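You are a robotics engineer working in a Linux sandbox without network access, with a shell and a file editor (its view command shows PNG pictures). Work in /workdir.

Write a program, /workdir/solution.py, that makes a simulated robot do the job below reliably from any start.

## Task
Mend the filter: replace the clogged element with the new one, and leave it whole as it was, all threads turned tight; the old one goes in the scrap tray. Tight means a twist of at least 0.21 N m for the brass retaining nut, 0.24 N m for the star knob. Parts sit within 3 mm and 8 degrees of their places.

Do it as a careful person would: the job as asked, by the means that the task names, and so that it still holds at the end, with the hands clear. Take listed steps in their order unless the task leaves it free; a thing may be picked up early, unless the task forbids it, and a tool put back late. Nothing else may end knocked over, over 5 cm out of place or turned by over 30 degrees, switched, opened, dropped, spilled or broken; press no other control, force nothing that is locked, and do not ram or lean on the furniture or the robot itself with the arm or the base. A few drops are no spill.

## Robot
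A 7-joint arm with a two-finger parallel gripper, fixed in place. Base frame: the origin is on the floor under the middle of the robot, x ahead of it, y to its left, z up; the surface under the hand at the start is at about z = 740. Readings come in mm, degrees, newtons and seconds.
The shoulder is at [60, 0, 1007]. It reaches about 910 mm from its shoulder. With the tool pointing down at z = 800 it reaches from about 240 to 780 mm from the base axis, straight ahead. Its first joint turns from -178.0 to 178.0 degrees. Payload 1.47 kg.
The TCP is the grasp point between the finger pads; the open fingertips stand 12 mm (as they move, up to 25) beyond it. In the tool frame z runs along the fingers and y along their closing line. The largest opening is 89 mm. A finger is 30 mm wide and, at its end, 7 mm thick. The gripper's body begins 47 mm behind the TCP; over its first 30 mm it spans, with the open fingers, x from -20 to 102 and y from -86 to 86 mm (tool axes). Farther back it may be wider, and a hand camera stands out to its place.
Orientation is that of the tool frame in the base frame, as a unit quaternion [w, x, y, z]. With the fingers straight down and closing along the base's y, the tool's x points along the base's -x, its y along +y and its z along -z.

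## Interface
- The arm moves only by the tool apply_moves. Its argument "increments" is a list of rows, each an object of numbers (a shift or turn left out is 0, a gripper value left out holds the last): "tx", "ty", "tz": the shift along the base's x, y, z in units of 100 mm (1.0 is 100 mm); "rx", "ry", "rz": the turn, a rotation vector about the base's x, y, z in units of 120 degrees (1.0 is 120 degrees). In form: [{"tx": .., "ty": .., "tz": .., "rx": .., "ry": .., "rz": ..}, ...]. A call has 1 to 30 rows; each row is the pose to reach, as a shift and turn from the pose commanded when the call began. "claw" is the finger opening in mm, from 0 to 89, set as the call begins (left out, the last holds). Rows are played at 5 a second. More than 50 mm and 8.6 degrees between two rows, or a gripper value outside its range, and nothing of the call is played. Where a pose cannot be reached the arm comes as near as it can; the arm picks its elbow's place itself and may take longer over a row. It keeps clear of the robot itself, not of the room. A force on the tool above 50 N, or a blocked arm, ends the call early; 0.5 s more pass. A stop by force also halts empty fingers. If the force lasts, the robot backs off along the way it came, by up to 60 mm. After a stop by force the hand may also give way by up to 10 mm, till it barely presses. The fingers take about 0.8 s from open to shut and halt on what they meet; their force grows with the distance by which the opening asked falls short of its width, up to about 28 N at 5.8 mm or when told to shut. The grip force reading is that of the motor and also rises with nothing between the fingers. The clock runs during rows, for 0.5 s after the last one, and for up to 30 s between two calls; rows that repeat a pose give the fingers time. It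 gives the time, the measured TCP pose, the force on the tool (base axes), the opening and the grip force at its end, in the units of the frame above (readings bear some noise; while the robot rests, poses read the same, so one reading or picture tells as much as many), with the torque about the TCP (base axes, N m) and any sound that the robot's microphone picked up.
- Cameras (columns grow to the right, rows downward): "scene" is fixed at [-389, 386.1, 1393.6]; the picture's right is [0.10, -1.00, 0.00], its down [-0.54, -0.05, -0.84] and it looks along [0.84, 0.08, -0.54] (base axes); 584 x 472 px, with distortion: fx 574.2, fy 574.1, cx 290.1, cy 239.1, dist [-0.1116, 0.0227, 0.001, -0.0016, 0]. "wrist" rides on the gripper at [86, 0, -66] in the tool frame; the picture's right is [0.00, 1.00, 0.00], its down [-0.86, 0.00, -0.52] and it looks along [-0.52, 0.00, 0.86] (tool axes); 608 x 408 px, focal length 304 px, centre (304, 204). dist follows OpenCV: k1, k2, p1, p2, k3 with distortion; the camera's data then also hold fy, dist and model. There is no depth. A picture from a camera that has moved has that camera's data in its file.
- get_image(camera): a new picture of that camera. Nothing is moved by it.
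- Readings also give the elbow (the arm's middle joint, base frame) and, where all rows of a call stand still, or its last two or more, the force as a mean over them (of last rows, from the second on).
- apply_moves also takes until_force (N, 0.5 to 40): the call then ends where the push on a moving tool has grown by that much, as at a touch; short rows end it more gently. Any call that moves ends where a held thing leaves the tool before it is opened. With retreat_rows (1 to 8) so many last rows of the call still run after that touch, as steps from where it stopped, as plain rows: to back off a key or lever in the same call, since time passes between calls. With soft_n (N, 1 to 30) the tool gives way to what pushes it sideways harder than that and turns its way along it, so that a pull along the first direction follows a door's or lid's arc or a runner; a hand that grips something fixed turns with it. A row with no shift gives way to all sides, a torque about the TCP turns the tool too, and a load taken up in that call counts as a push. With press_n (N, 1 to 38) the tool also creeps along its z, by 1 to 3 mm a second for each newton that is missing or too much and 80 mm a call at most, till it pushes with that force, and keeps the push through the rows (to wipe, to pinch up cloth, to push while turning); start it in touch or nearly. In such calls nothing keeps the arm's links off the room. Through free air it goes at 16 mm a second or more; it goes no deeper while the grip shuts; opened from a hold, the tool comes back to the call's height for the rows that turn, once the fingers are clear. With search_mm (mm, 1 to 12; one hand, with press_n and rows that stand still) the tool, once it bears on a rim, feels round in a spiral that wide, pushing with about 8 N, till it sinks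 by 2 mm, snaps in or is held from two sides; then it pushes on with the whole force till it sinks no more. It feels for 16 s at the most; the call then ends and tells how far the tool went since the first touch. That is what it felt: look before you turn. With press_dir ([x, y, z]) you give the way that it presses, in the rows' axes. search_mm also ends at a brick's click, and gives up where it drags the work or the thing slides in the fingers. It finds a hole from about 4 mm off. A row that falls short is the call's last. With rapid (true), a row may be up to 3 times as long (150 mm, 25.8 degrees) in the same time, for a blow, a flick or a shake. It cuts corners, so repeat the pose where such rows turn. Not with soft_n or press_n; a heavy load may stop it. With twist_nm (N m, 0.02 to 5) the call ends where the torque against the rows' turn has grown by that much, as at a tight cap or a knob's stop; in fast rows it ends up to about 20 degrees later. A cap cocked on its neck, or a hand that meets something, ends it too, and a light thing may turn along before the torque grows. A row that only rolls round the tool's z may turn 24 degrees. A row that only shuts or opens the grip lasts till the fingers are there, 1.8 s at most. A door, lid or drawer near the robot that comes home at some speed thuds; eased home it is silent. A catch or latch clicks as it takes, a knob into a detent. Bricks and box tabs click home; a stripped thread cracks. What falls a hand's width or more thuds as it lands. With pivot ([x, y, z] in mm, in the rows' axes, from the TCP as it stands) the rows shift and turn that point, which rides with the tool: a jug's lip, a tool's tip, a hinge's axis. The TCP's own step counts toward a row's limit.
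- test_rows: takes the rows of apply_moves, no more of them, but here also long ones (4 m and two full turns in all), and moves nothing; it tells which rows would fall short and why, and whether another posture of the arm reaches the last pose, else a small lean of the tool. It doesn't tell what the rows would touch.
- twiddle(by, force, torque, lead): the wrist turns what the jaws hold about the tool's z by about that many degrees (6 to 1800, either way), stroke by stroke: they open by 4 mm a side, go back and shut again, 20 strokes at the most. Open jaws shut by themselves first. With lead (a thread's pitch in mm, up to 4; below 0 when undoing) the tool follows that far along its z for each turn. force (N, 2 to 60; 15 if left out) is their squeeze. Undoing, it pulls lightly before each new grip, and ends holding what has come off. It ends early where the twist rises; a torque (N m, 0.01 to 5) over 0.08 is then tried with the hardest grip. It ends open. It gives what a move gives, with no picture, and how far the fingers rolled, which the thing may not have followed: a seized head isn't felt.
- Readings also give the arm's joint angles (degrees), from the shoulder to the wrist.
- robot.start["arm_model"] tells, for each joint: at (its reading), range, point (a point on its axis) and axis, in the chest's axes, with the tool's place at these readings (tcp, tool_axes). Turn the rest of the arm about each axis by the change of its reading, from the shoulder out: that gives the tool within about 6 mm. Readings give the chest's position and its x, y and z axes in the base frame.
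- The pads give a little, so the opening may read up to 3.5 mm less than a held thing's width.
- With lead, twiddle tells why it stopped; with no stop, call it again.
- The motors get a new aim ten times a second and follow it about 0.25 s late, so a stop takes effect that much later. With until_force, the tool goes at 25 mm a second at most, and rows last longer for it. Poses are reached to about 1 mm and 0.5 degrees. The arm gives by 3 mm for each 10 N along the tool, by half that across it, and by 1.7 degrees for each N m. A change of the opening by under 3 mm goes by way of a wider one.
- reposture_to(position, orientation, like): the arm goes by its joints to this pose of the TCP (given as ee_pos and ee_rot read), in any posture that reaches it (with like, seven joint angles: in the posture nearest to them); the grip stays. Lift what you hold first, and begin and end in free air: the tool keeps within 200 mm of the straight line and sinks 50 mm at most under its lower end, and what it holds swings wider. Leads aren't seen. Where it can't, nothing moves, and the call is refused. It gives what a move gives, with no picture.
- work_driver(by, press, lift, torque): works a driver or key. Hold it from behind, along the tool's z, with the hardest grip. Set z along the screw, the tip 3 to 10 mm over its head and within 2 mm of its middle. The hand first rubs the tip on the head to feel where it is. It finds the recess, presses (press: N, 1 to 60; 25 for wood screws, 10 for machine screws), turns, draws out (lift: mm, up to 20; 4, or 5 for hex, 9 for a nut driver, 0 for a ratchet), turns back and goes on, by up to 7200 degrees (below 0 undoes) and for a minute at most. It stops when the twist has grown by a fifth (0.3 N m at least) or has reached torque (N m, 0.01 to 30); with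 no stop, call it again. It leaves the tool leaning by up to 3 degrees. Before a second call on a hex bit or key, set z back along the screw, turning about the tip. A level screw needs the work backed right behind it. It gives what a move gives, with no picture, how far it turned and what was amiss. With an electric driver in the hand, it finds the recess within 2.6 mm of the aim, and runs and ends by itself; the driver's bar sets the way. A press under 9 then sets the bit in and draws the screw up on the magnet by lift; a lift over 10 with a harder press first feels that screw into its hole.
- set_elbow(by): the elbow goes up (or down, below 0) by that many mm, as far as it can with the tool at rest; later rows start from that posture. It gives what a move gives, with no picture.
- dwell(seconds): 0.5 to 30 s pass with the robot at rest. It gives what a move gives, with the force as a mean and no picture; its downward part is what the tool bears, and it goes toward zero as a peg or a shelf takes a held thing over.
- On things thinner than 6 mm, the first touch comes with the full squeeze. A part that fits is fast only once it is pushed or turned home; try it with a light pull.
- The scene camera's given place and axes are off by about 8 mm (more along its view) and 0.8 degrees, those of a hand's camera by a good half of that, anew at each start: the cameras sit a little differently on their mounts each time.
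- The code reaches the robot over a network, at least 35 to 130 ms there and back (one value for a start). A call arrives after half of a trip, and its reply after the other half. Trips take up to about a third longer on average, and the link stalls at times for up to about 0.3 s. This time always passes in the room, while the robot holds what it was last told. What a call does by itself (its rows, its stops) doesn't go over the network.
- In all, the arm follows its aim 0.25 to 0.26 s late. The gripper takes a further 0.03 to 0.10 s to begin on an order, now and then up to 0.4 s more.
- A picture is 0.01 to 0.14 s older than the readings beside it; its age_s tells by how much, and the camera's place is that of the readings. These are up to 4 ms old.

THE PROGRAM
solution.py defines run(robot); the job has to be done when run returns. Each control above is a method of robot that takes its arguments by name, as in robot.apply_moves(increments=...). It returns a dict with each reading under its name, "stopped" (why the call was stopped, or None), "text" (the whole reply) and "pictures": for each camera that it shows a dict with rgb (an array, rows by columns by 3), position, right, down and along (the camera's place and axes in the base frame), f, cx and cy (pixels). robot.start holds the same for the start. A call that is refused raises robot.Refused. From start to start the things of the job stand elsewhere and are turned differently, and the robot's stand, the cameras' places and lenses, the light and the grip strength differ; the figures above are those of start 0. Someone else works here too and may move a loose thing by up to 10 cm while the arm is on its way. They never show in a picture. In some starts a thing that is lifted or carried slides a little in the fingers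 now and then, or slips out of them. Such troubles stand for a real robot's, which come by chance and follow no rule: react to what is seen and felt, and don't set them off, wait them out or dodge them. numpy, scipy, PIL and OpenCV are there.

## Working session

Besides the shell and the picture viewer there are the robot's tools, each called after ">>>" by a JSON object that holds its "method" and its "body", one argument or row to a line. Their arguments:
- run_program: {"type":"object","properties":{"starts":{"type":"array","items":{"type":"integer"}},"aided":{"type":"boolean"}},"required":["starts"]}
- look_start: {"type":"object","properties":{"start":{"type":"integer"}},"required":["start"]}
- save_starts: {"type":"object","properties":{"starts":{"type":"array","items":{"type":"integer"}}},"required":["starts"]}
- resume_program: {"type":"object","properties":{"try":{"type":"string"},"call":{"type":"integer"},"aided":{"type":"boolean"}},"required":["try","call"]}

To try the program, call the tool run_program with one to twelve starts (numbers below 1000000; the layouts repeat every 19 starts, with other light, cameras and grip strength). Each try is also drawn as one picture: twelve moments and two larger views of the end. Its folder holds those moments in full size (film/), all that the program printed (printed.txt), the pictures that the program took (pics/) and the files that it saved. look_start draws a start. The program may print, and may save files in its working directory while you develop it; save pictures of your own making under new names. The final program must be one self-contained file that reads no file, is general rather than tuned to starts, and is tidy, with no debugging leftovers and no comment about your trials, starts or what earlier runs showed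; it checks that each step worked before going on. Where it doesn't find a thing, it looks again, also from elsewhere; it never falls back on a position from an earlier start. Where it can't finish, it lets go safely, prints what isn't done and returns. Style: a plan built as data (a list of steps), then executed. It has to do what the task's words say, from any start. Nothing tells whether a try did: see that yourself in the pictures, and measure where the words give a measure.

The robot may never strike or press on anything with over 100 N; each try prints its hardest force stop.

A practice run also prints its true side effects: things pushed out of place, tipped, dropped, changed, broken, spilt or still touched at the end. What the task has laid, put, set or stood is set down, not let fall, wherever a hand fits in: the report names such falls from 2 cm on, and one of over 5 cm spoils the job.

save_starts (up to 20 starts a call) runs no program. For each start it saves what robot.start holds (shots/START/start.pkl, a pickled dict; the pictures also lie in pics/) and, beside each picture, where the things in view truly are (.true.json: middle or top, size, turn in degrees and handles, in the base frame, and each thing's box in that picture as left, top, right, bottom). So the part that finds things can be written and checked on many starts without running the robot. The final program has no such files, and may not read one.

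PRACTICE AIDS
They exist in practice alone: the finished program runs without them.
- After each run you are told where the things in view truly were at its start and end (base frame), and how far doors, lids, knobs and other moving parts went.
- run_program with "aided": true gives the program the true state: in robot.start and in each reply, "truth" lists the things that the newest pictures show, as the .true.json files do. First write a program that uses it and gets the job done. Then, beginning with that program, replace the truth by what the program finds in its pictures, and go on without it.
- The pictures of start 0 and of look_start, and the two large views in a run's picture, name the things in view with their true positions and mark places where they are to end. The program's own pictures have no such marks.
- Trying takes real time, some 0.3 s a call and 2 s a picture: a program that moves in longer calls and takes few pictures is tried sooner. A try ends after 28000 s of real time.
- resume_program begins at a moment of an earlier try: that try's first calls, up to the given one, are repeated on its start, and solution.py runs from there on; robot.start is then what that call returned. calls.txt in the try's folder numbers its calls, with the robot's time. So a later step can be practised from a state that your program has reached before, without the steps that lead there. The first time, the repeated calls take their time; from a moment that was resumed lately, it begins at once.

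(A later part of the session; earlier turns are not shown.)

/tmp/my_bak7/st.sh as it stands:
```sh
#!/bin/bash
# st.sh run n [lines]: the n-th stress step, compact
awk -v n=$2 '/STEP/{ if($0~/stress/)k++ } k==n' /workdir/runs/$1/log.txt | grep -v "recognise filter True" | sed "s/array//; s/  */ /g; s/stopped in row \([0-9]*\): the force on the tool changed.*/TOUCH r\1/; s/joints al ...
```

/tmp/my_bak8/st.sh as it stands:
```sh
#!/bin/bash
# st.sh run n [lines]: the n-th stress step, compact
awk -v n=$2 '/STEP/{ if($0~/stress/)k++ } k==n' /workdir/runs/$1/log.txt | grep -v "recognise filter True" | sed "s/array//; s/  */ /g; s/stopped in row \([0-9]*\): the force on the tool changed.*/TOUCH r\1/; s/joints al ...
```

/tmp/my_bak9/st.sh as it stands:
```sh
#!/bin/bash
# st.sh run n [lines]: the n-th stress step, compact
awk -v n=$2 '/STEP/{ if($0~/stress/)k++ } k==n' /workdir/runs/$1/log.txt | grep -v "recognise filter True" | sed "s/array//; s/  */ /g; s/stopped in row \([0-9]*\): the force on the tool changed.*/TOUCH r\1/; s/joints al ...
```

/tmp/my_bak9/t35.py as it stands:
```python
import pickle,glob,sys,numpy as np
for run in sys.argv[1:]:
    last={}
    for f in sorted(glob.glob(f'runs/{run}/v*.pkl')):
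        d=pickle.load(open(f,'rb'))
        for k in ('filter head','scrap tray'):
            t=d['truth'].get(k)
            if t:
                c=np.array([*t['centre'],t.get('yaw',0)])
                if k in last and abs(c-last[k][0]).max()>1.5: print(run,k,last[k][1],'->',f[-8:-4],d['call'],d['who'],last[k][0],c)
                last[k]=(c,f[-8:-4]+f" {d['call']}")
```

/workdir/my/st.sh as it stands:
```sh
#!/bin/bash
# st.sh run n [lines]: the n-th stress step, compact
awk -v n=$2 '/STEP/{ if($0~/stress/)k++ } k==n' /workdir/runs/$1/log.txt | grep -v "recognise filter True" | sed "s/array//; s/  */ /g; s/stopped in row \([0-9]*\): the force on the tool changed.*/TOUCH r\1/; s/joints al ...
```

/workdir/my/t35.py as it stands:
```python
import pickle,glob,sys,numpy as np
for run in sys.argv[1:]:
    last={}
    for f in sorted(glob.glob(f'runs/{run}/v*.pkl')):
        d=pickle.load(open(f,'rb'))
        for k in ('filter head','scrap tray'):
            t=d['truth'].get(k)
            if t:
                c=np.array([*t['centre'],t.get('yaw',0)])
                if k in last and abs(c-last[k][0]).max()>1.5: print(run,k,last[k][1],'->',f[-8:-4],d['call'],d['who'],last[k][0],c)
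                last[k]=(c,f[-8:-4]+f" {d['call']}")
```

```bash
cd /workdir; python3 my/t35.py 035_start1010 035_start2010; my/st.sh 035_start1016 1 14 200;  my/st.sh 035_start2010 1 30 200; grep -A2 INVERTED runs/035*/log.txt | sed 's/array//; s/  */ /g; s/runs.//; s/.log.txt//' | cut -c1-230
```

```text
035_start1010 scrap tray v032 153 -> v033 157 inspect [535. -95. 773. -90.] [667.  56. 793.   8.]
035_start1010 scrap tray v037 171 -> v038 174 approach/look [667.  56. 793.   8.] [667.  54. 793.   8.]
035_start1010 scrap tray v105 425 -> v106 438 seek/look [667.  54. 793.   8.] [688.  51. 796.   5.]
035_start1010 scrap tray v111 453 -> v112 456 approach/look [688.  51. 796.   5.] [695.  39. 796.   8.]
035_start1010 scrap tray v114 460 -> v115 463 approach/look [695.  39. 796.   8.] [670.  24. 785.   7.]
[121] ==== STEP stress cover _lay (104, 76, 90)
[121] grasp cover [402.7 537.8 832.3] wrist -30 lean -40 play 18
[124] v25 rec cover True (0.91, 0) err [ 0.1 -0.8 0.5] tilt 0.0/0 [ 50.1 130.7 0. ] 
[124] grasp cover [402.7 537.2 832.3] wrist -30 lean -40 play 18
[127] v26 rec cover True (0.93, 0) err [ 0.1 -0.6 0.5] tilt 0.0/0 [ 50. 130.9 0. ] 
[129] CANNOT LAY
[129] rest [ 50. 130. 0.] -30 0
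[131] v27 inspect cover 0.97 [-40.6, -0. , 62.3]), -39.9 -> [-40.6 -0.1 62.3] -39.9 err [-0.7 -0.1 0.7] tilt 0.2/0 gap 57.3
[131] rest [ 50. 130. 0.] -30 0
[133]  {uf: 3} [402.4, 538.2, 832.5] F [-0.6, 1.1, -0.6] T 0.03 gap 57.3 | TOUCH r6
[142] v30 guess3 cover 0.75 [(0.75, 0), (0.11, 90), (0.54, 180), (0.75, 0), (0.54, 180), ('odds', 3.21), ('odds', 1.0)] err [-0.5 0.3 0.5] tilt 0.0/0 [ 49. 131. 45.]
[142] grasp cover [402.5 547.3 838.5] wrist 0 lean 0 play 18
[145] v31 rec cover True (0.82, 0) err [-0.5 0.2 0.5] tilt 0.0/0 [ 49. 131. 0.] 
[145] grasp cover [402.5 547.2 838.5] wrist 0 lean 0 play 18
[121] ==== STEP stress cover _lay (104, 44, 90)
[121] grasp cover [551.7 292.1 831.9] wrist -76 lean -40 play 18
[124] v25 rec cover True (0.93, 0) err [-0.3 -0.6 0.2] tilt 0.0/0 [-49.8 109.1 0. ] 
[124] grasp cover [551.3 291.8 831.9] wrist -76 lean -40 play 18
[127] v26 rec cover True (0.85, 0) err [-0.2 -0.5 0.2] tilt 0.0/0 [-49.9 109.1 0. ] 
[135] LAID cover 104 44 from 20 ([484.0, 145.0, 786.0], 90)
[136] PRINT stress cover: the cover slipped out of the fingers
[140] v27 guess1 cover 0.74 [(0.18, 0), (0.74, 90), (0.23, 180), (0.12, 0)] err [-1.3 0.3 1.2] tilt 90.0/90 [105. 43. 29.]
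[147] v30 guess3 cover 0.78 [(0.1, 0), (0.78, 90), (0.11, 180), (0.78, 90), (0.71, 90), ('odds', 1.02), ('odds', 1.02)] err [ 0.5 -0.1 1.2] tilt 90.0/90 [105. 44. 29.]
[147] grasp cover [506.5 145.1 809.8] wrist 17 lean -80 play 8
[150] v31 rec cover True (0.88, 90) err [ 0.6 -0. 1.2] tilt 90.0/90 [105.5 -0.6 29. ] 
[150] grasp cover [506.6 145.1 809.8] wrist 18 lean -80 play 8
[153] v32 rec cover True (0.77, 90) err [ 0.5 -0.1 1.2] tilt 90.0/90 [105.7 -0.7 29. ] 
[155] rest [-225. -46. 0.] -90 -90
[158] v33 inspect cover 0.85 [-62.3, -0. , 35.3]), -80.2 -> [-62.1 -0.1 35.3] -80.3 err [-0.3 -0.3 1. ] tilt 90.0/90 gap 56.8
[158] rest [-225. -46. 0.] -90 -90
[160]  {uf: 3} [375.1, 488.1, 811.5] F [-0.4, -0.6, -0.1] T 0.01 gap 56.8 | TOUCH r6
[169] v36 guess3 cover 0.91 [(0.11, 0), (0.91, 90), (0.13, 180), (0.91, 90), (0.78, 90), ('odds', 1.17), ('odds', 0.85)] err [ 0.2 -0.3 1.2] tilt 90.0/90 [-225. -46. 29.]
[169] grasp cover [368.5 492. 794.2] wrist 93 lean 30 play 18
[172] v37 rec cover True (0.95, 90) err [0.2 0.1 1.2] tilt 90.0/90 [-199.1 -9.1 29. ] 
[172] grasp cover [368.5 492.4 794.2] wrist 93 lean 30 play 18
[175] v38 rec cover True (0.91, 90) err [ 0.3 -0. 1.2] tilt 90.0/90 [-198.8 -9.1 29. ] 
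[177] rest [-50. 108. 0.] 60 0
[179] v39 inspect cover 0.87 [31.6, 0. , 68.7]), 29.9 -> [30.8 0.2 68.9] 29.8 err [ 0.1 -0.5 0.4] tilt 0.1/0 gap 56.7
[179] rest [-50. 108. 0.] 60 0
[181]  {uf: 3} [553.9, 297.0, 833.4] F [0.2, 0.4, 0.2] T -0.01 gap 56.7 | TOUCH r6
[190] v42 guess3 cover 0.83 [(0.83, 0), (0.1, 90), (0.6, 180), (0.83, 0), (0.6, 180), ('odds', 3.0), ('odds', 1.0)] err [-0.1 0.6 0.2] tilt 0.0/0 [-50. 107. 45.]
[190] grasp cover [546.9 300.6 838.2] wrist 0 lean 0 play 18
[193] v43 rec cover True (0.85, 0) err [-0.2 0.6 0.2] tilt 0.0/0 [-50. 107.1 0. ] 
[193] grasp cover [546.8 300.6 838.2] wrist 0 lean 0 play 18
035_start1010:[245 t469] INVERTED cover ([571.0, 51.0, 803.0], 180)
035_start1010-[252 t483] v58 guess3 cover 0.67 [(0.53, 0), (0.12, 90), (0.67, 180), (0.67, 180), (0.53, 0), ('odds', 1.0), ('odds', 0.23)] err [-0.5 -0.3 0.9] tilt 180.0/180 [ 50. 130. 45.]
035_start1010-[259 t504] v61 guess3 cover 0.7 [(0.71, 0), (0.12, 90), (0.51, 180), (0.7, 0), (0.52, 180), ('odds', 0.4), ('odds', 1.0)] err [-0.4 -0.2 0.9] tilt 180.0/180 [ 50. 130. 45.]
--
035_start1013:[198 t368] INVERTED cover ([369.0, 477.0, 803.0], 180)
035_start1013-[205 t384] v46 guess3 cover 0.65 [(0.64, 0), (0.16, 90), (0.55, 180), (0.65, 0), (0.54, 180), ('odds', 0.36), ('odds', 1.0)] err [ 0.3 -0.5 0.3] tilt 180.0/180 [ 74. 108. 45.]
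035_start1013-[212 t404] v49 guess3 cover 0.7 [(0.53, 0), (0.08, 90), (0.7, 180), (0.7, 180), (0.54, 0), ('odds', 1.0), ('odds', 0.21)] err [ 0.3 -0.4 0.3] tilt 180.0/180 [ 74. 108. 45.]
--
035_start2006:[200 t390] INVERTED cover ([263.0, 616.0, 803.0], 180)
035_start2006-[208 t408] v46 guess3 cover 0.76 [(0.59, 0), (0.09, 90), (0.76, 180), (0.76, 180), (0.58, 0), ('odds', 1.0), ('odds', 0.24)] err [-0.3 -0.2 -0.6] tilt 180.0/180 [-50. 131. 45.]
035_start2006-[215 t430] v49 guess3 cover 0.67 [(0.67, 0), (0.13, 90), (0.55, 180), (0.67, 0), (0.56, 180), ('odds', 0.27), ('odds', 1.0)] err [-0.4 -0.2 -0.6] tilt 180.0/180 [-50. 131. 45.]
--
035_start2010:[245 t495] INVERTED cover ([545.0, 302.0, 803.0], 180)
035_start2010-[252 t511] v58 guess3 cover 0.77 [(0.63, 0), (0.12, 90), (0.77, 180), (0.77, 180), (0.63, 0), ('odds', 1.0), ('odds', 0.23)] err [ 0.2 -0. 0.2] tilt 180.0/180 [-51. 106. 45.]
035_start2010-[259 t532] v61 guess3 cover 0.67 [(0.67, 0), (0.13, 90), (0.54, 180), (0.67, 0), (0.54, 180), ('odds', 0.28), ('odds', 1.0)] err [ 0.3 -0. 0.2] tilt 180.0/180 [-51. 106. 45.]
--
035_start2012:[246 t493] INVERTED cover ([548.0, 325.0, 803.0], 180)
035_start2012-[253 t509] v58 guess3 cover 0.78 [(0.67, 0), (0.1, 90), (0.77, 180), (0.78, 180), (0.68, 0), ('odds', 1.0), ('odds', 0.26)] err [ 0.3 -0.1 0.7] tilt 180.0/180 [-225. 108. 45.]
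035_start2012-[260 t530] v61 guess3 cover 0.7 [(0.69, 0), (0.16, 90), (0.54, 180), (0.7, 0), (0.55, 180), ('odds', 0.29), ('odds', 1.0)] err [ 0.1 -0.1 0.7] tilt 180.0/180 [-225. 108. 45.]
```

```bash
cd /workdir; ls; ls my; wc -l my/p*.py; cat my/build.sh
```

```text
__pycache__
my
pics
runs
shots
solution.py
start0
an1.py
an2.py
an3.py
build.sh
c1.log
c1.pkl
c2.pkl
c3.pkl
cal.pkl
cand.py
close.pkl
col.py
dev_tail.py
devlib.py
ed.py
lg.sh
m_scene0.png
m_scene1.png
m_wrist0.png
m_wrist1.png
mock.py
mont.py
p1_motion.py
p2_vision.py
p3_world.py
p4_job.py
reg.py
rlib.py
sheet.png
show.py
show2.py
st.sh
summ.py
sv.py
t1.py
t10.py
t11.py
t12.py
t13.py
t14.py
t15.py
t16.py
t17.py
t18.py
t19.py
t2.py
t20.py
t21.py
t22.py
t23.py
t24.py
t25.py
t26.py
t27.py
t28.py
t29.py
t3.py
t30.py
t31.py
t32.py
t33.py
t34.py
t35.py
t36.py
t37.py
t38.py
t39.py
t4.py
t40.py
t41.py
t5.py
t6.py
t7.py
t8.py
t9.py
tlib.py
tr.py
ulib.py
v.png
v1.png
x_cover.py
x_drag.py
x_drop.py
x_drop2.py
x_drop3.py
zoom.py
  346 my/p1_motion.py
  251 my/p2_vision.py
  385 my/p3_world.py
  764 my/p4_job.py
 1746 total
#!/bin/bash
cd /workdir; cat my/p1_motion.py my/p2_vision.py my/p3_world.py my/p4_job.py > solution.py
[ "$1" = final ] || cat my/dev_tail.py $1 >> solution.py
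python3 -m py_compile solution.py && wc -l solution.py
```

```bash
cd /workdir; cat my/p1_motion.py
```

```text
"""Change the element of the coolant filter.

The steps are listed in PLAN at the end of this file. Things are located by fitting models of them
to the hand camera's pictures; seats and threads are found by touch and by the wrist's torque.
All lengths are in mm and all angles in degrees, in the robot's base frame unless said otherwise.
"""
from contextlib import suppress
from copy import copy
from dataclasses import dataclass
from itertools import chain, islice, product

import cv2
import numpy as np
from scipy.spatial.transform import Rotation

# ---------------------------------------------------------------------------------------------
# Geometry
# ---------------------------------------------------------------------------------------------

UP = np.array([0.0, 0.0, 1.0])
TOOL_DOWN = np.diag([-1.0, 1.0, -1.0])
SHOULDER = np.array([60.0, 0.0, 1007.0])


class Trouble(Exception):
    """A step could not be done."""


class OutOfReach(Trouble):
    """The arm fell short of a pose."""


def unit(v):
    return v / np.maximum(np.linalg.norm(v, axis=-1, keepdims=True), 1e-9)


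def turn(vector):
    """The rotation matrix of a rotation vector."""
    return Rotation.from_rotvec(np.array(vector, float), degrees=True).as_matrix()


def turn_vector(matrix):
    return Rotation.from_matrix(matrix).as_rotvec(degrees=True)


def swing(a, b):
    """The shortest rotation, as a vector, that takes direction a to direction b."""
    cross = np.cross(a, b)
    return unit(cross) * np.degrees(np.arctan2(np.linalg.norm(cross), a @ b))


def angle_between(a, b):
    return np.degrees(np.arccos(np.clip(a @ b, -1, 1)))


def turned(a, b):
    """The angle between two poses."""
    return np.linalg.norm(turn_vector(a.R @ b.R.T))


def heading(v):
    return np.degrees(np.arctan2(v[1], v[0]))


def direction(angle):
    return np.array([np.cos(np.radians(angle)), np.sin(np.radians(angle)), 0.0])


def wrap(angle):
    return (angle + 180) % 360 - 180


def at_height(p, z):
    return np.array([p[0], p[1], z], float)


def level_distance(a, b):
    return np.hypot(a[0] - b[0], a[1] - b[1])


@dataclass
class Pose:
    """A position and a rotation matrix; many poses at once have shapes (n, 1, 3) and (n, 3, 3)."""
    p: np.ndarray
    R: np.ndarray

    @staticmethod
    def of(vector):
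        """From six numbers, or rows of six: a shift and a rotation vector."""
        vector = np.asarray(vector, float)
        return Pose(vector[:3] if vector.ndim == 1 else vector[:, None, :3], turn(vector[..., 3:]))

    def __getitem__(self, i):
        return Pose(self.p[i, 0] if np.isscalar(i) else self.p[i], self.R[i])

    def __matmul__(self, other):
        return Pose(self.to_world(np.array(other.p, ndmin=self.R.ndim - 1)), self.R @ other.R)

    def inverse(self):
        return Pose(-self.p @ self.R, self.R.swapaxes(-1, -2))

    def to_world(self, points):
        return points @ self.R.swapaxes(-1, -2) + self.p

    def to_local(self, points):
        return (points - self.p) @ self.R

    def shifted(self, by):
        return Pose(self.p + by, self.R)

    def at_height(self, z):
        return Pose(at_height(self.p, z), self.R)

    def backed(self, by):
        return self.shifted(-by * self.axis)

    @property
    def axis(self):
        return self.R[..., 2]


def tool_pose(p, facing, pitch=0.0):
    """The tool with its camera side towards the heading `facing`; `pitch` raises that side."""
    return Pose(np.array(p, float), turn(UP * (facing + 180)) @ TOOL_DOWN @ turn([0, pitch, 0]))


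def outward(p):
    """The heading from the shoulder to p. A tool facing this way has its wrist at mid-range."""
    return heading(p - SHOULDER)


def attitude(pose, wrist=0.0):
    """A tool's orientation as (facing, lean about x, lean about y), with the facing unwrapped
    to the value that puts the last joint nearest to `wrist`."""
    lean = swing(-UP, pose.axis)
    middle = outward(pose.p) - wrist
    facing = middle + wrap(heading(turn(-lean) @ pose.R[:, 0]) - middle)
    return np.array([facing, lean[0], lean[1]])


def wrist_angle(pose):
    return outward(pose.p) - attitude(pose)[0]


def wrist_centre(pose):
    flange = pose.p - 247 * pose.axis
    away = flange - SHOULDER - 150 * UP
    return flange - 76 * unit(away - (away @ pose.axis) * pose.axis)


def stretch(pose):
    return np.linalg.norm(wrist_centre(pose) - SHOULDER)


def forearm(pose):
    """From the wrist to the elbow, with the elbow up."""
    span, inward = stretch(pose), unit(SHOULDER - wrist_centre(pose))
    along = np.clip((351 ** 2 - 298 ** 2 + span ** 2) / (2 * span), -350, 350)
    return along * inward + np.sqrt(351 ** 2 - along ** 2) * unit(UP - inward[2] * inward)


def wrist_room(pose):
    """How far the wrist's joints stay from their ends, and from where the wrist would flip over."""
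    ahead = -unit(forearm(pose))
    hinge = unit(np.cross(ahead, pose.axis))
    roll = angle_between(hinge, direction(outward(wrist_centre(pose)) + 90))
    return min(110 - roll, angle_between(ahead, pose.axis) - 14, 160 - angle_between(hinge, -pose.R[:, 1]))


def within_reach(pose):
    return 250 < stretch(pose) < 628 and abs(wrist_angle(pose)) < 125 and wrist_room(pose) > 8


def fingertip(gap):
    """How far the fingertips stand beyond the TCP."""
    return 25 - 13 * (gap / 89) ** 2.2


def fingertips(gap):
    """The two ends of the fingertips' edge, midway between the fingers."""
    return np.array([(x, 0, fingertip(gap)) for x in (-15, 15)])


def finger_hulls(gap):
    tip = fingertip(gap) + 1
    return [np.array([(x, side * (gap / 2 + y), z) for x in (-15.5, 15.5)
                      for y, z in ((-0.5, tip), (8, tip), (-0.5, tip - 60), (26, tip - 60))]) for side in (-1, 1)]


def hand_spheres(gaps):
    """Spheres (x, y, z, radius) in the tool's frame that stand for the hand at these openings."""
    spheres = [(x, side * (gap / 2 + y), fingertip(gap) - back, radius) for gap in gaps for side in (-1, 1)
               for x in (-15, 0, 15) for y, back, radius in ((0, 0, 0), (7, 0, 0), (0, 12, 0), (7, 12, 1), (7, 26, 5))]
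    spheres += [(0, side * (max(gaps) * share + y), z, 16) for side in (-1, 1)
                for share, y, z in ((0.5, 12, -25), (0.3, 44, -52))]
    spheres += [(x, y, -62, 15) for x in (-15, 15) for y in (-28, 0, 28)]
    spheres += [(-44, 0, -76, 21), (-44, 0, -106, 21), (55, 0, -75, 16), (88, 0, -64, 20)]
    return np.array(spheres + [(0, 0, z, 47) for z in (-100, -140, -180, -240)], float)


def forearm_spheres(pose):
    """Spheres in the base frame along the forearm."""
    return np.insert(wrist_centre(pose) + np.outer((0, 0.15, 0.3, 0.5), forearm(pose)), 3, 62, axis=1)


# ---------------------------------------------------------------------------------------------
# The arm
# ---------------------------------------------------------------------------------------------

class Arm:
    """Moves to absolute poses. Rows count from the commanded pose, so that is kept in `aim`."""

    def __init__(self, robot):
        self.robot = robot
        self.state = robot.start
        self.reset_aim()

    @property
    def pose(self):
        w, x, y, z = self.state["ee_rot"]
        return Pose(np.array(self.state["ee_pos"], float), Rotation.from_quat([x, y, z, w]).as_matrix())

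    @property
    def gap(self):
        return self.state["finger_gap"]

    @property
    def force(self):
        return np.array(self.state.get("mean force", self.state["ft_force"]), float)

    @property
    def twist(self):
        return self.state["wrist_torque"][2]

    @property
    def fell_short(self):
        return "out of reach" in self.state["text"]

    @property
    def wound_up(self):
        """Whether the first and third joints, which can turn against each other, have drifted apart."""
        return abs(self.state["joint angles"][2]) > 50

    @property
    def joint_room(self):
        """How near the nearest joint is to the end of its range."""
        ends = np.array(self.robot.start["arm_model"]["range"])
        return abs(ends.T - self.state["joint angles"]).min()

    def rows(self, poses):
        return [self.row(q.p - self.aim.p, turn_vector(q.R @ self.aim.R.T)) for q in poses]

    @staticmethod
    def row(shift, rotation):
        values = np.concatenate([np.asarray(shift) / 100, np.asarray(rotation) / 120])
        return dict(zip(("tx", "ty", "tz", "rx", "ry", "rz"), map(float, values)))

    def path(self, goals, step):
        """Poses, one a row, along straight legs through the goals; each leg eases in and out."""
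        p, a = self.aim.p, attitude(self.aim, self.state["joint angles"][6])
        poses = []
        for goal in goals:
            b = attitude(goal)
            angle = np.hypot(b[0] - a[0], np.linalg.norm(b[1:] - a[1:]))
            size = max(np.linalg.norm(goal.p - p) / step, angle / 7.5)
            n = int(np.ceil(size)) + (2 if size > 1 and step > 10 else 0)
            i = np.arange(n) + 0.5
            pace = np.minimum(1, np.minimum(i, n - i) / 2) if step > 10 else np.ones(n)
            for s in np.cumsum(pace) / max(pace.sum(), 1e-9):
                facing, *lean = a + s * (b - a)
                poses.append(Pose(p + s * (goal.p - p), turn([*lean, 0]) @ tool_pose(p, facing).R))
            p, a = goal.p, b
        return poses

    def move(self, *goals, step=40.0, settle=0, **options):
        """Go through the goals. Returns why the move was stopped, or None."""
        poses = self.path(goals, step)
        poses += [poses[-1] if poses else self.aim] * max(settle, 0 if poses else 1)
        while poses:
            n = 1
            while n < min(30, len(poses)) and turned(poses[n], self.aim) < 165:
                n += 1
            batch, poses = poses[:n], poses[n:]
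            self.state = self.robot.apply_moves(increments=self.rows(batch), **options)
            if self.state["stopped"]:
                self.recover_aim([self.aim] + batch)
                return self.state["stopped"]
            if self.fell_short:
                self.reset_aim()
                return None
            self.aim = batch[-1]
        if "press_n" in options:
            self.reset_aim()
        elif settle >= 2:
            self.correct_aim()
        return None

    def reset_aim(self):
        self.aim, self.aim_samples = self.pose, 1

    def recover_aim(self, poses):
        """After a stop the aim lies on the rows' line if the reply says so, else at the tool."""
        here = self.pose
        if "row's line" not in self.state["stopped"]:
            self.reset_aim()
            return
        marks = []
        for a, b in zip(poses, poses[1:]):
            leg = b.p - a.p
            s = np.clip((here.p - a.p) @ leg / max(leg @ leg, 1e-9), 0, 1)
            marks.append(Pose(a.p + s * leg, turn(s * turn_vector(b.R @ a.R.T)) @ a.R))
        self.aim = min(marks, key=lambda q: np.linalg.norm(q.p - here.p) + turned(q, here))

    def correct_aim(self):
        """At rest in free air the tool scatters about the commanded pose: average that in."""
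        here = self.pose
        if np.linalg.norm(self.force[:2]) > 2.5:
            return
        self.aim_samples = min(self.aim_samples + 1, 6)
        gain = 1.0 if np.linalg.norm(here.p - self.aim.p) > 5 else 1 / self.aim_samples
        self.aim = Pose(self.aim.p + gain * (here.p - self.aim.p),
                        turn(gain * turn_vector(here.R @ self.aim.R.T)) @ self.aim.R)

    def grip(self, opening):
        self.state = self.robot.apply_moves(increments=[self.row([0] * 3, [0] * 3)], claw=float(opening))
        return self.gap

    def roll(self, angle, rise=0.0, pace=22.0, **options):
        """Turn about the tool's own axis, anticlockwise from above, by `pace` degrees a row."""
        n = int(np.ceil(abs(angle) / pace))
        vector = -self.aim.axis * angle
        self.state = self.robot.apply_moves(
            increments=[self.row(UP * rise * s, vector * s) for s in np.arange(1, n + 1) / n], **options)
        if self.state["stopped"] or self.fell_short or "press_n" in options:
            self.reset_aim()
        else:
            self.aim = Pose(self.aim.p + UP * rise, turn(vector) @ self.aim.R)
        return self.state["stopped"]

    def straighten(self, pose):
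        """Go by the joints to a pose in free air, in the posture with the elbow on top."""
        x, y, z, w = Rotation.from_matrix(pose.R).as_quat()
        like = [outward(pose.p), 0, 0, 95, 0, 85, wrist_angle(pose)]
        self.state = self.robot.reposture_to(position=pose.p.tolist(), orientation=[w, x, y, z],
                                             like=[float(angle) for angle in like])
        self.reset_aim()
```

```bash
cd /workdir; cat my/p3_world.py
```

```text
# ---------------------------------------------------------------------------------------------
# The things of the job. Heights count from the kit board's top.
# ---------------------------------------------------------------------------------------------

TABLE = -18
ROD_TIP = 142

# Scores from which a thing counts as seen: where it is known to be, in a new place, and beyond doubt.
LIKELY, FOUND, CERTAIN = 0.4, 0.5, 0.62

PLATE = Solid(rectangle(150, 110), [(0.7, 0, "grey"), (1, 0, "grey"), (1, 9.5, "grey"), (0.7, 9.5, None)],
              backdrop="wood")
TRAY = Solid(rectangle(118.3, 118.3), [(0, 0, "red"), (0.975, 0, "red"), (1, 30, "red"), (0.6, 30, "red"),
                                       (0, 30, None)])
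HOUSING = Solid(circle(28.7), [(0.9, 32, "teal"), (1, 32, "teal"), (1, 120.2, "teal"), (0.95, 122, "teal"),
                               (0.6, 122, None)])


@dataclass(eq=False)
class Thing:
    """Something loose. Its pose is that of the middle of its foot, with z along its axis."""
    name: str
    solid: Solid
    hull: tuple                 # (radius, height) of the rims that it can rest on
    tilts: tuple = (0,)         # of its axis when it rests
    period: int = 0             # the turn about its axis after which it looks the same; 0 if round
    riders: tuple = ()          # corners of convex bodies on it that hide part of its solid
    pose: Pose = None

    @property
    def radius(self):
        return max(r for r, _ in self.hull)

    @property
    def height(self):
        return max(z for _, z in self.hull)

    @property
    def middle(self):
        return UP * self.height / 2

    @property
    def centre(self):
        return self.pose.to_world(self.middle)

    @property
    def tilt(self):
        return angle_between(self.pose.axis, UP)

    def corners(self, pose):
        """Points a little outside its surface."""
        return pose.to_world(self.solid.points + 1.5 * unit(self.solid.points - self.middle))

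    def stature(self, tilt):
        """How high its centre is over the surface when it rests at this tilt."""
        sin, cos = abs(np.sin(np.radians(tilt))), np.cos(np.radians(tilt))
        return max(r * sin + (self.height / 2 - z) * cos for r, z in self.hull)

    def moved(self, pose, rows):
        """Its pose after a shift and a turn about its centre, from six numbers or rows of six."""
        centre = pose.to_world(self.middle)
        return Pose.of(rows).shifted(centre) @ pose.shifted(-centre)

    def pushed(self, pose, rows):
        """Its pose after a level shift and turn, from x, y and angle or rows of these."""
        return self.moved(pose, np.insert(rows, [2, 2, 2], 0, axis=-1))

    def unhidden(self, view, pose):
        return view.without([pose.to_world(rider) for rider in self.riders])

    def judge(self, pose, views):
        """Fit a rough pose to the pictures' edges. Returns a score from 0 to 1 and the fitted pose.
        Of three pictures one may be poor, as when something hides part of the thing."""
        def adjusted(x):
            return self.pushed(pose @ Pose.of([0, 0, 0, 0, 0, x[3]]), x[:3])

        views = [self.unhidden(view, pose) for view in views]
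        x, _ = fit_edges([self.solid], views, lambda x, view: view.camera.inverse() @ adjusted(x), (2, 2, 4, 4))
        fitted = adjusted(x)
        scores = sorted(self.solid.match(view, self.moved(fitted, np.zeros((1, 6))), 0.5)[0]
                        * self.solid.sharpness(view, fitted) for view in views)
        if len(scores) > 2:
            scores[0] = max(scores[0], scores[1] / 4)
        return np.prod(scores) ** (0.5 / len(views)), fitted


@dataclass(eq=False)
class Part(Thing):
    """A part of the filter. All of them go over its centre rod."""
    width: float = 0            # between the jaws
    pinch: float = 0            # where on its axis the pads bear
    seat: float = 0             # height of its foot when fitted
    pitch: float = 0            # of its thread
    tight: float = 0            # the least twist, N m
    reversible: bool = False
    mark: tuple = None          # the ring (radius, height) that tells its ends apart, if its outline hardly does

    @property
    def thread_start(self):
        return self.seat + 6 * self.pitch

    def either_way(self):
        """The poses that stand for how it lies."""
        return [self.pose, self.flipped(self.pose)] if self.reversible else [self.pose]

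    def flipped(self, pose):
        return pose @ Pose.of([0, 0, self.height, 0, 180, 0])

    def odds(self, pose, views):
        """How much likelier a pose is for the mark that shows, or fails to show, where it faces a camera."""
        if self.mark is None:
            return 1.0
        radius, z = self.mark
        ring = pose.to_world(np.c_[circle(radius, 32), np.full(32, z)])
        normal = pose.axis * np.sign(z - self.height / 2)
        return np.exp(4 * np.mean([max(0, normal @ unit(view.camera.p - ring[0]))
                                   * (view.trace(self.solid.colours, ring) - 0.56) for view in views]))


def element(name, paper):
    solid = Solid(circle(19.9), [(0.35, 0, "grey"), (1, 0, "grey"), (1, 4, paper), (1, 52, "grey"),
                                 (1, 56, "grey"), (0.35, 56, None)],
                  [(5.2, 54, 1), (5.2, 2, -1), (20, 52, 0), (19.6, 6, 0)])
    return Part(name, solid, ((20, 0), (20, 56)), (0, 90), width=39.5, pinch=49, seat=38, reversible=True)


def make_parts():
    knob = Solid(circle(18.6, lobes=3.2), [(0.5, 7.5, "black"), (1, 9.5, "black"), (1, 20.3, "black"),
                                           (0.87, 23, "black"), (0, 23, None)], [(9, 0, -1), (3, 0, -1)], (9, 7))
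    cover = Solid(circle(28.7), [(0.9, 0, "teal"), (1, 0, "teal"), (1, 88.2, "teal"), (0.95, 90, "cool"),
                                 (0.17, 90, None)], [(4.9, 90, 1), (25.7, 0, -1), (28.7, 85, 0)])
    nut = Solid(circle(16.1), [(0.6, 5, "yellow"), (0.96, 5, "yellow"), (1, 5.7, "yellow"), (1, 16.3, "yellow"),
                               (0.96, 17, "yellow"), (0.38, 17, None)],
                [(6, 17, 1), (9.5, 0, -1), (6, 0, -1)], (9.5, 5))
    return {
        "knob": Part("star knob", knob, ((8, 0), (17, 9), (17, 23)), (0, 40, 90, 180), 72,
                     width=34.3, pinch=14, seat=122, pitch=1.0, tight=0.24),
        "cover": Part("cover", cover, ((29, 0), (29, 90)), (0, 90, 180),
                      width=58, pinch=66, seat=32, mark=(4.9, 90)),
        "nut": Part("retaining nut", nut, ((9.5, 0), (16, 5), (16, 17)), (0, 90, 180),
                    width=31, pinch=14.5, seat=94, pitch=1.5, tight=0.21, mark=(9.5, 0)),
        "old": element("clogged element", "dark"),
        "new": element("new element", "yellow"),
    }


class Block:
    """An obstacle: a rectangle with rounded corners, drawn out along its pose's z. Distances to it
    count `leeway` times, so that the fingers may come close to the surface they work on."""

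    def __init__(self, pose, size, height, radius=0.0, leeway=1.0, bears=True):
        self.pose, self.height, self.radius, self.leeway, self.bears = pose, height, radius, leeway, bears
        self.half = np.array(size) / 2
        self.bulky = radius + self.half.min() > 10

    def level_gap(self, points):
        side = abs(self.pose.to_local(points)[..., :2]) - self.half
        return np.linalg.norm(np.maximum(side, 0), axis=-1) + np.minimum(side.max(-1), 0) - self.radius

    def gap(self, points):
        level = self.level_gap(points)
        upward = abs((points - self.pose.p) @ self.pose.axis - self.height / 2) - self.height / 2
        return np.where((level > 0) & (upward > 0), np.hypot(level, upward), np.maximum(level, upward))


class Bench:
    """The work place as last seen. Its frame lies on the kit board where the filter was found, with
    x along the board and y away from the robot."""

    def __init__(self, frame, parts):
        self.frame, self.parts = frame, parts
        riders = [np.array(list(product((-x, x), (-y, y), (10, top))))
                  for x, y, top in ((38, 38, 33), (66, 8, 30), (26, 26, 130))]
        self.filter = Thing("filter", PLATE, ((55, 0), (55, 9.5)), period=180, riders=riders, pose=frame)
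        self.tray = Thing("scrap tray", TRAY, ((60, 0), (60, 30)), period=90)
        self.ground = [Block(self.at(0, 0, TABLE - 50), (4000, 4000), 50, leeway=6),
                       Block(self.at(0, 20, TABLE), (540, 300), -TABLE, leeway=6)]
        # The table to the left of the board belongs to other work and is kept clear of.
        self.neighbours = [Block(self.at(-650, 100, TABLE), (600, 500), 28, bears=False),
                           Block(self.at(-730, 100, TABLE), (600, 500), 120, bears=False)]
        self.leaflet = []

    def at(self, x, y, z):
        return self.frame @ Pose.of([x, y, z, 0, 0, 0])

    def height_of(self, p):
        return p[2] - self.frame.p[2]

    def rod(self, height):
        """The point of the filter's rod at this height."""
        return at_height(self.filter.pose.p, self.frame.p[2] + height)

    def on_rod(self, thing):
        return thing in self.parts and thing.pose is not None and level_distance(thing.centre, self.rod(0)) < 6

    def in_tray(self, part):
        return abs(self.tray.pose.to_local(part.centre)[:2]).max() < 50

    def put(self, thing, pose):
        """Note a thing's new pose. What is on the filter's rod goes along with the filter."""
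        for part in self.parts:
            if thing is self.filter and self.on_rod(part):
                part.pose = part.pose.shifted(at_height(pose.p - thing.pose.p, 0))
        thing.pose = pose

    def obstacles(self, but=None):
        """What stands in the way of the hand, or of the thing `but`."""
        blocks = self.ground + self.neighbours + self.leaflet
        if but in (self.filter, self.tray):
            return blocks
        plate = self.filter.pose
        blocks += [Block(plate, (150, 110), 10, leeway=4), Block(plate, (70, 70), 32, leeway=2),
                   Block(plate, (130, 14), 29, leeway=2, bears=False), Block(plate, (0, 0), ROD_TIP, 6, bears=False)]
        for part in self.parts:
            if part is not but and part.pose is not None:
                blocks.append(Block(part.pose, (0, 0), part.height, part.radius, bears=self.on_rod(part)))
        if self.tray.pose is not None:
            blocks.append(Block(self.tray.pose, (120, 120), 4, leeway=6))
            for side in range(4):
                wall = self.tray.pose @ Pose.of([*58 * direction(90 * side), 0, 0, 90 * side])
                blocks.append(Block(wall, (4, 120), 30, leeway=2, bears=False))
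        return blocks

    def floor(self, points, but=None):
        """The height of the surface under the points."""
        return np.max([np.where(b.level_gap(points) < 0, b.pose.p[2] + b.height, 0)
                       for b in self.obstacles(but) if b.bears], axis=0)

    def clearances(self, points, radii=0.0, but=None):
        """How far each row of spheres stays from each of the obstacles."""
        return np.array([((b.gap(points) - radii) * b.leeway).min(1) for b in self.obstacles(but)]).T

    def resting(self, thing, rows, tilt):
        """The poses of a thing at rest, from rows of x, y, heading and the turn about its own axis."""
        centres = np.c_[rows[:, :2], np.zeros(len(rows))]
        centres[:, 2] = self.floor(centres, thing) + thing.stature(tilt)
        R = Rotation.from_euler("ZYZ", np.insert(rows[:, 2:], 1, tilt, axis=1), degrees=True).as_matrix()
        return Pose((centres - R @ thing.middle)[:, None], R)

    def grid(self, xs, ys):
        return self.frame.to_world(np.array([(x, y, 0.0) for x in xs for y in ys]))

    def free_spots(self, part):
        """Places on the board, best first: roomy, near the filter, in easy reach and away from the
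        table's edges, which run along the board's front and right side."""
        spots = self.grid(range(-225, 226, 25), range(-90, 131, 22))
        reach = np.linalg.norm((spots - SHOULDER)[:, :2], axis=1)
        cost = 0.2 * np.linalg.norm(spots - self.rod(0), axis=1) + np.maximum(abs(reach - 480) - 110, 0)
        x, y, _ = self.frame.to_local(spots).T
        cost += np.maximum(x - 120, 0) + np.maximum(20 - y, 0)
        crowding = []
        for block in self.obstacles(part)[len(self.ground):]:
            room = block.gap(spots + UP * 8) - part.radius
            wanted = 55 + 0.6 * max(part.height, min(block.height, 90)) / block.leeway
            crowding.append(np.where(room < 15, np.inf, np.maximum(wanted - room, 0) ** 2 / 30))
        cost += np.max(crowding, axis=0)
        return [spots[i] for i in np.argsort(cost) if np.isfinite(cost[i])]

    # -- Finding things in pictures

    def mark_leaflet(self, views):
        """Add the leaflet to the obstacles. It leans back from the line where paper meets wood."""
        def lines(rows):
            return Pose.of(np.c_[rows[:, :2], np.tile([self.frame.p[2] + TABLE, 0, 0], (len(rows), 1)), rows[:, 2]])

        def score(rows, coarse):
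            def seen(view, colour, behind):
                points = lines(rows).to_world(np.array([(x, behind, 0) for x in range(-205, 206, 10)]))
                return lookup(view.colours[colour] * view.clear, view.pixels(view.camera.to_local(points)))
            d = 3 + 12 * coarse
            return np.max([seen(v, "paper", d) * seen(v, "wood", -d) - seen(v, "wood", d) / 2 for v in views],
                          axis=0).mean(1)

        along = heading(self.frame.R[:, 0])
        seeds = [(x, y, along + h) for x, y, _ in self.grid(range(-200, 201, 50), range(150, 400, 12))
                 for h in range(-30, 31, 5)]
        row, value = climb(score, seeds, (25, 25, 3), brood=60)
        if value > 0.15:
            sheet = lines(row[None])[0] @ Pose.of([0, 0, 0, 54, 0, 0]) @ Pose.of([0, 165, -200, 0, 0, 0])
            self.leaflet = [Block(sheet, (430, 330), 200, bears=False)]

    def in_sight(self, eye, points, but):
        """Which of the points, of shape (n, 1, 3), no bulky thing hides from the eye."""
        rays = points + unit(eye - points) * np.arange(0, 200, 20)[:, None]
        return np.min([b.gap(rays).min(1) for b in self.obstacles(but) if b.height > 30 and b.bulky], axis=0) > 0

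    def agreement(self, thing, poses, views, slack):
        """How well the views show the thing at each of the poses that have room and are in sight."""
        centres = poses.to_world(thing.middle[None])
        room = np.min([b.gap(centres)[:, 0] for b in self.obstacles(thing)], axis=0)
        scores = [thing.solid.match(view, poses, slack) * self.in_sight(view.camera.p, centres, thing)
                  for view in views]
        return np.mean(scores, axis=0) * (room > min(map(thing.stature, thing.tilts)) - 2)

    def search(self, thing, views, spots, spacing):
        """The likeliest pose near any of the spots for each way that a thing can rest."""
        def score(rows, coarse):
            return self.agreement(thing, self.resting(thing, rows, tilt), views, spacing * coarse)

        for tilt in thing.tilts:
            headings = np.arange(0, 360, 20) if tilt % 180 else [0]
            spins = np.arange(0, thing.period, 18) if thing.period else [0]
            centres = self.resting(thing, np.c_[spots, np.zeros(len(spots))], tilt).to_world(thing.middle[None])
            around = centres + np.c_[circle(0.6 * thing.radius, 6), np.zeros(6)]
            tint = np.mean([view.share(thing.solid.colours, around) for view in views], axis=0)
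            best = [spots[i, :2] for i in np.argsort(-tint)[:6000 // len(headings) // len(spins)] if tint[i] > 0.3]
            seeds = [(*spot, *angles) for spot in best for angles in product(headings, spins)]
            if seeds:
                spread = (spacing / 2, spacing / 2, 8 if tilt % 180 else 0, 8 if thing.period else 0)
                row, _ = climb(score, seeds, spread, keep=16)
                yield self.resting(thing, row[None], tilt)[0]

    def search_propped(self, thing, pose, views):
        """The likeliest pose near a resting one, should the thing be propped up on something."""
        def poses(rows):
            return thing.moved(pose, np.c_[rows[:, :2], abs(rows[:, 2]), rows[:, 3:]])

        row, _ = climb(lambda rows, coarse: self.agreement(thing, poses(rows), views, 4 * coarse),
                       np.zeros((16, 6)), (4, 4, 5, 15, 15, 15), rounds=8, keep=16, brood=50)
        return poses(row[None])[0]

    def search_near(self, thing, view):
        """The likeliest pose of a thing that has at most been pushed a little."""
        view = thing.unhidden(view, thing.pose)
        seeds = list(product(range(-16, 17, 4), range(-16, 17, 4), range(-24, 25, 12)))
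        row, _ = climb(lambda rows, coarse: thing.solid.match(view, thing.pushed(thing.pose, rows), 4 * coarse),
                       seeds, (2, 2, 6))
        return thing.pushed(thing.pose, row)

    def search_rod(self, part, view):
        """The likeliest pose of a part on the rod."""
        def poses(rows):
            zero = np.zeros((len(rows), 2))
            return Pose.of(np.c_[zero, np.maximum(rows[:, 0], part.seat), zero, rows[:, 1]]).shifted(self.rod(0))

        seeds = [(z, spin) for z in range(int(part.seat), ROD_TIP + 2, 3) for spin in range(0, part.period + 1, 12)]
        row, _ = climb(lambda rows, coarse: part.solid.match(view, poses(rows), 3 * coarse),
                       seeds, (1.5, 6 if part.period else 0))
        return poses(row[None])[0]

    def best_guess(self, thing, views, spots, spacing):
        """The score and the pose that best explain the views, of all near the spots."""
        poses = list(self.search(thing, views, spots, spacing))
        if thing in self.parts and level_distance(spots.T, self.rod(0)).min() < spacing:
            poses += [self.search_rod(thing, view) for view in views]
        score, best = best_of([thing.judge(pose, views) for pose in poses])
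        if thing not in self.parts or len(views) == 1 or best is None:
            return score, best
        if score < CERTAIN:
            propped = [thing.judge(self.search_propped(thing, pose, views), views) for pose in poses]
            score, best = best_of([(score, best)] + [(value - 0.08, pose) for value, pose in propped])
        if self.height_of(best.p) > thing.seat - 4 and level_distance(best.p, self.rod(0)) < 6:
            return score, best
        ends = [thing.judge(pose, views) for pose in (best, thing.flipped(best))]
        return best_of(ends)[0], best_of([(value * thing.odds(pose, views), pose) for value, pose in ends])[1]

    def recognise(self, thing, view, needed=LIKELY):
        """Whether the view shows a thing about where and as it was. If so, its pose is updated."""
        if self.on_rod(thing) and not self.recognise(self.filter, view):
            return False
        search = self.search_rod if self.on_rod(thing) else self.search_near
        score, pose = thing.judge(search(thing, view), [view])
        if score > needed:
            self.put(thing, pose)
        return score > needed


def find_housing(view, spots, spacing):
    """The bench frame that best explains a teal can on a dark plate on wood, and its score."""
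    def frames(rows):
        return Pose.of(np.c_[rows[:, :2], np.tile([spots[0, 2], 0, 0], (len(rows), 1)), rows[:, 2]])

    def score(rows, coarse):
        can, plate = (solid.match(view, frames(rows), spacing * coarse) for solid in (HOUSING, PLATE))
        wood = view.share(["wood"], frames(rows).to_world(np.c_[rectangle(180, 140, 6), np.zeros(24)]))
        return np.sqrt(can * plate) * wood

    teal = view.share(["teal"], spots[:, None] + np.c_[circle(15, 6), np.tile([70, 110], 3)])
    seeds = [(p[0], p[1], outward(p) - 90 + h) for p in spots[teal > 0.4] for h in range(-75, 76, 15)]
    if not seeds:
        return None, 0.0
    row, value = climb(score, seeds, (spacing / 2, spacing / 2, 6))
    return frames(row[None])[0], value
```

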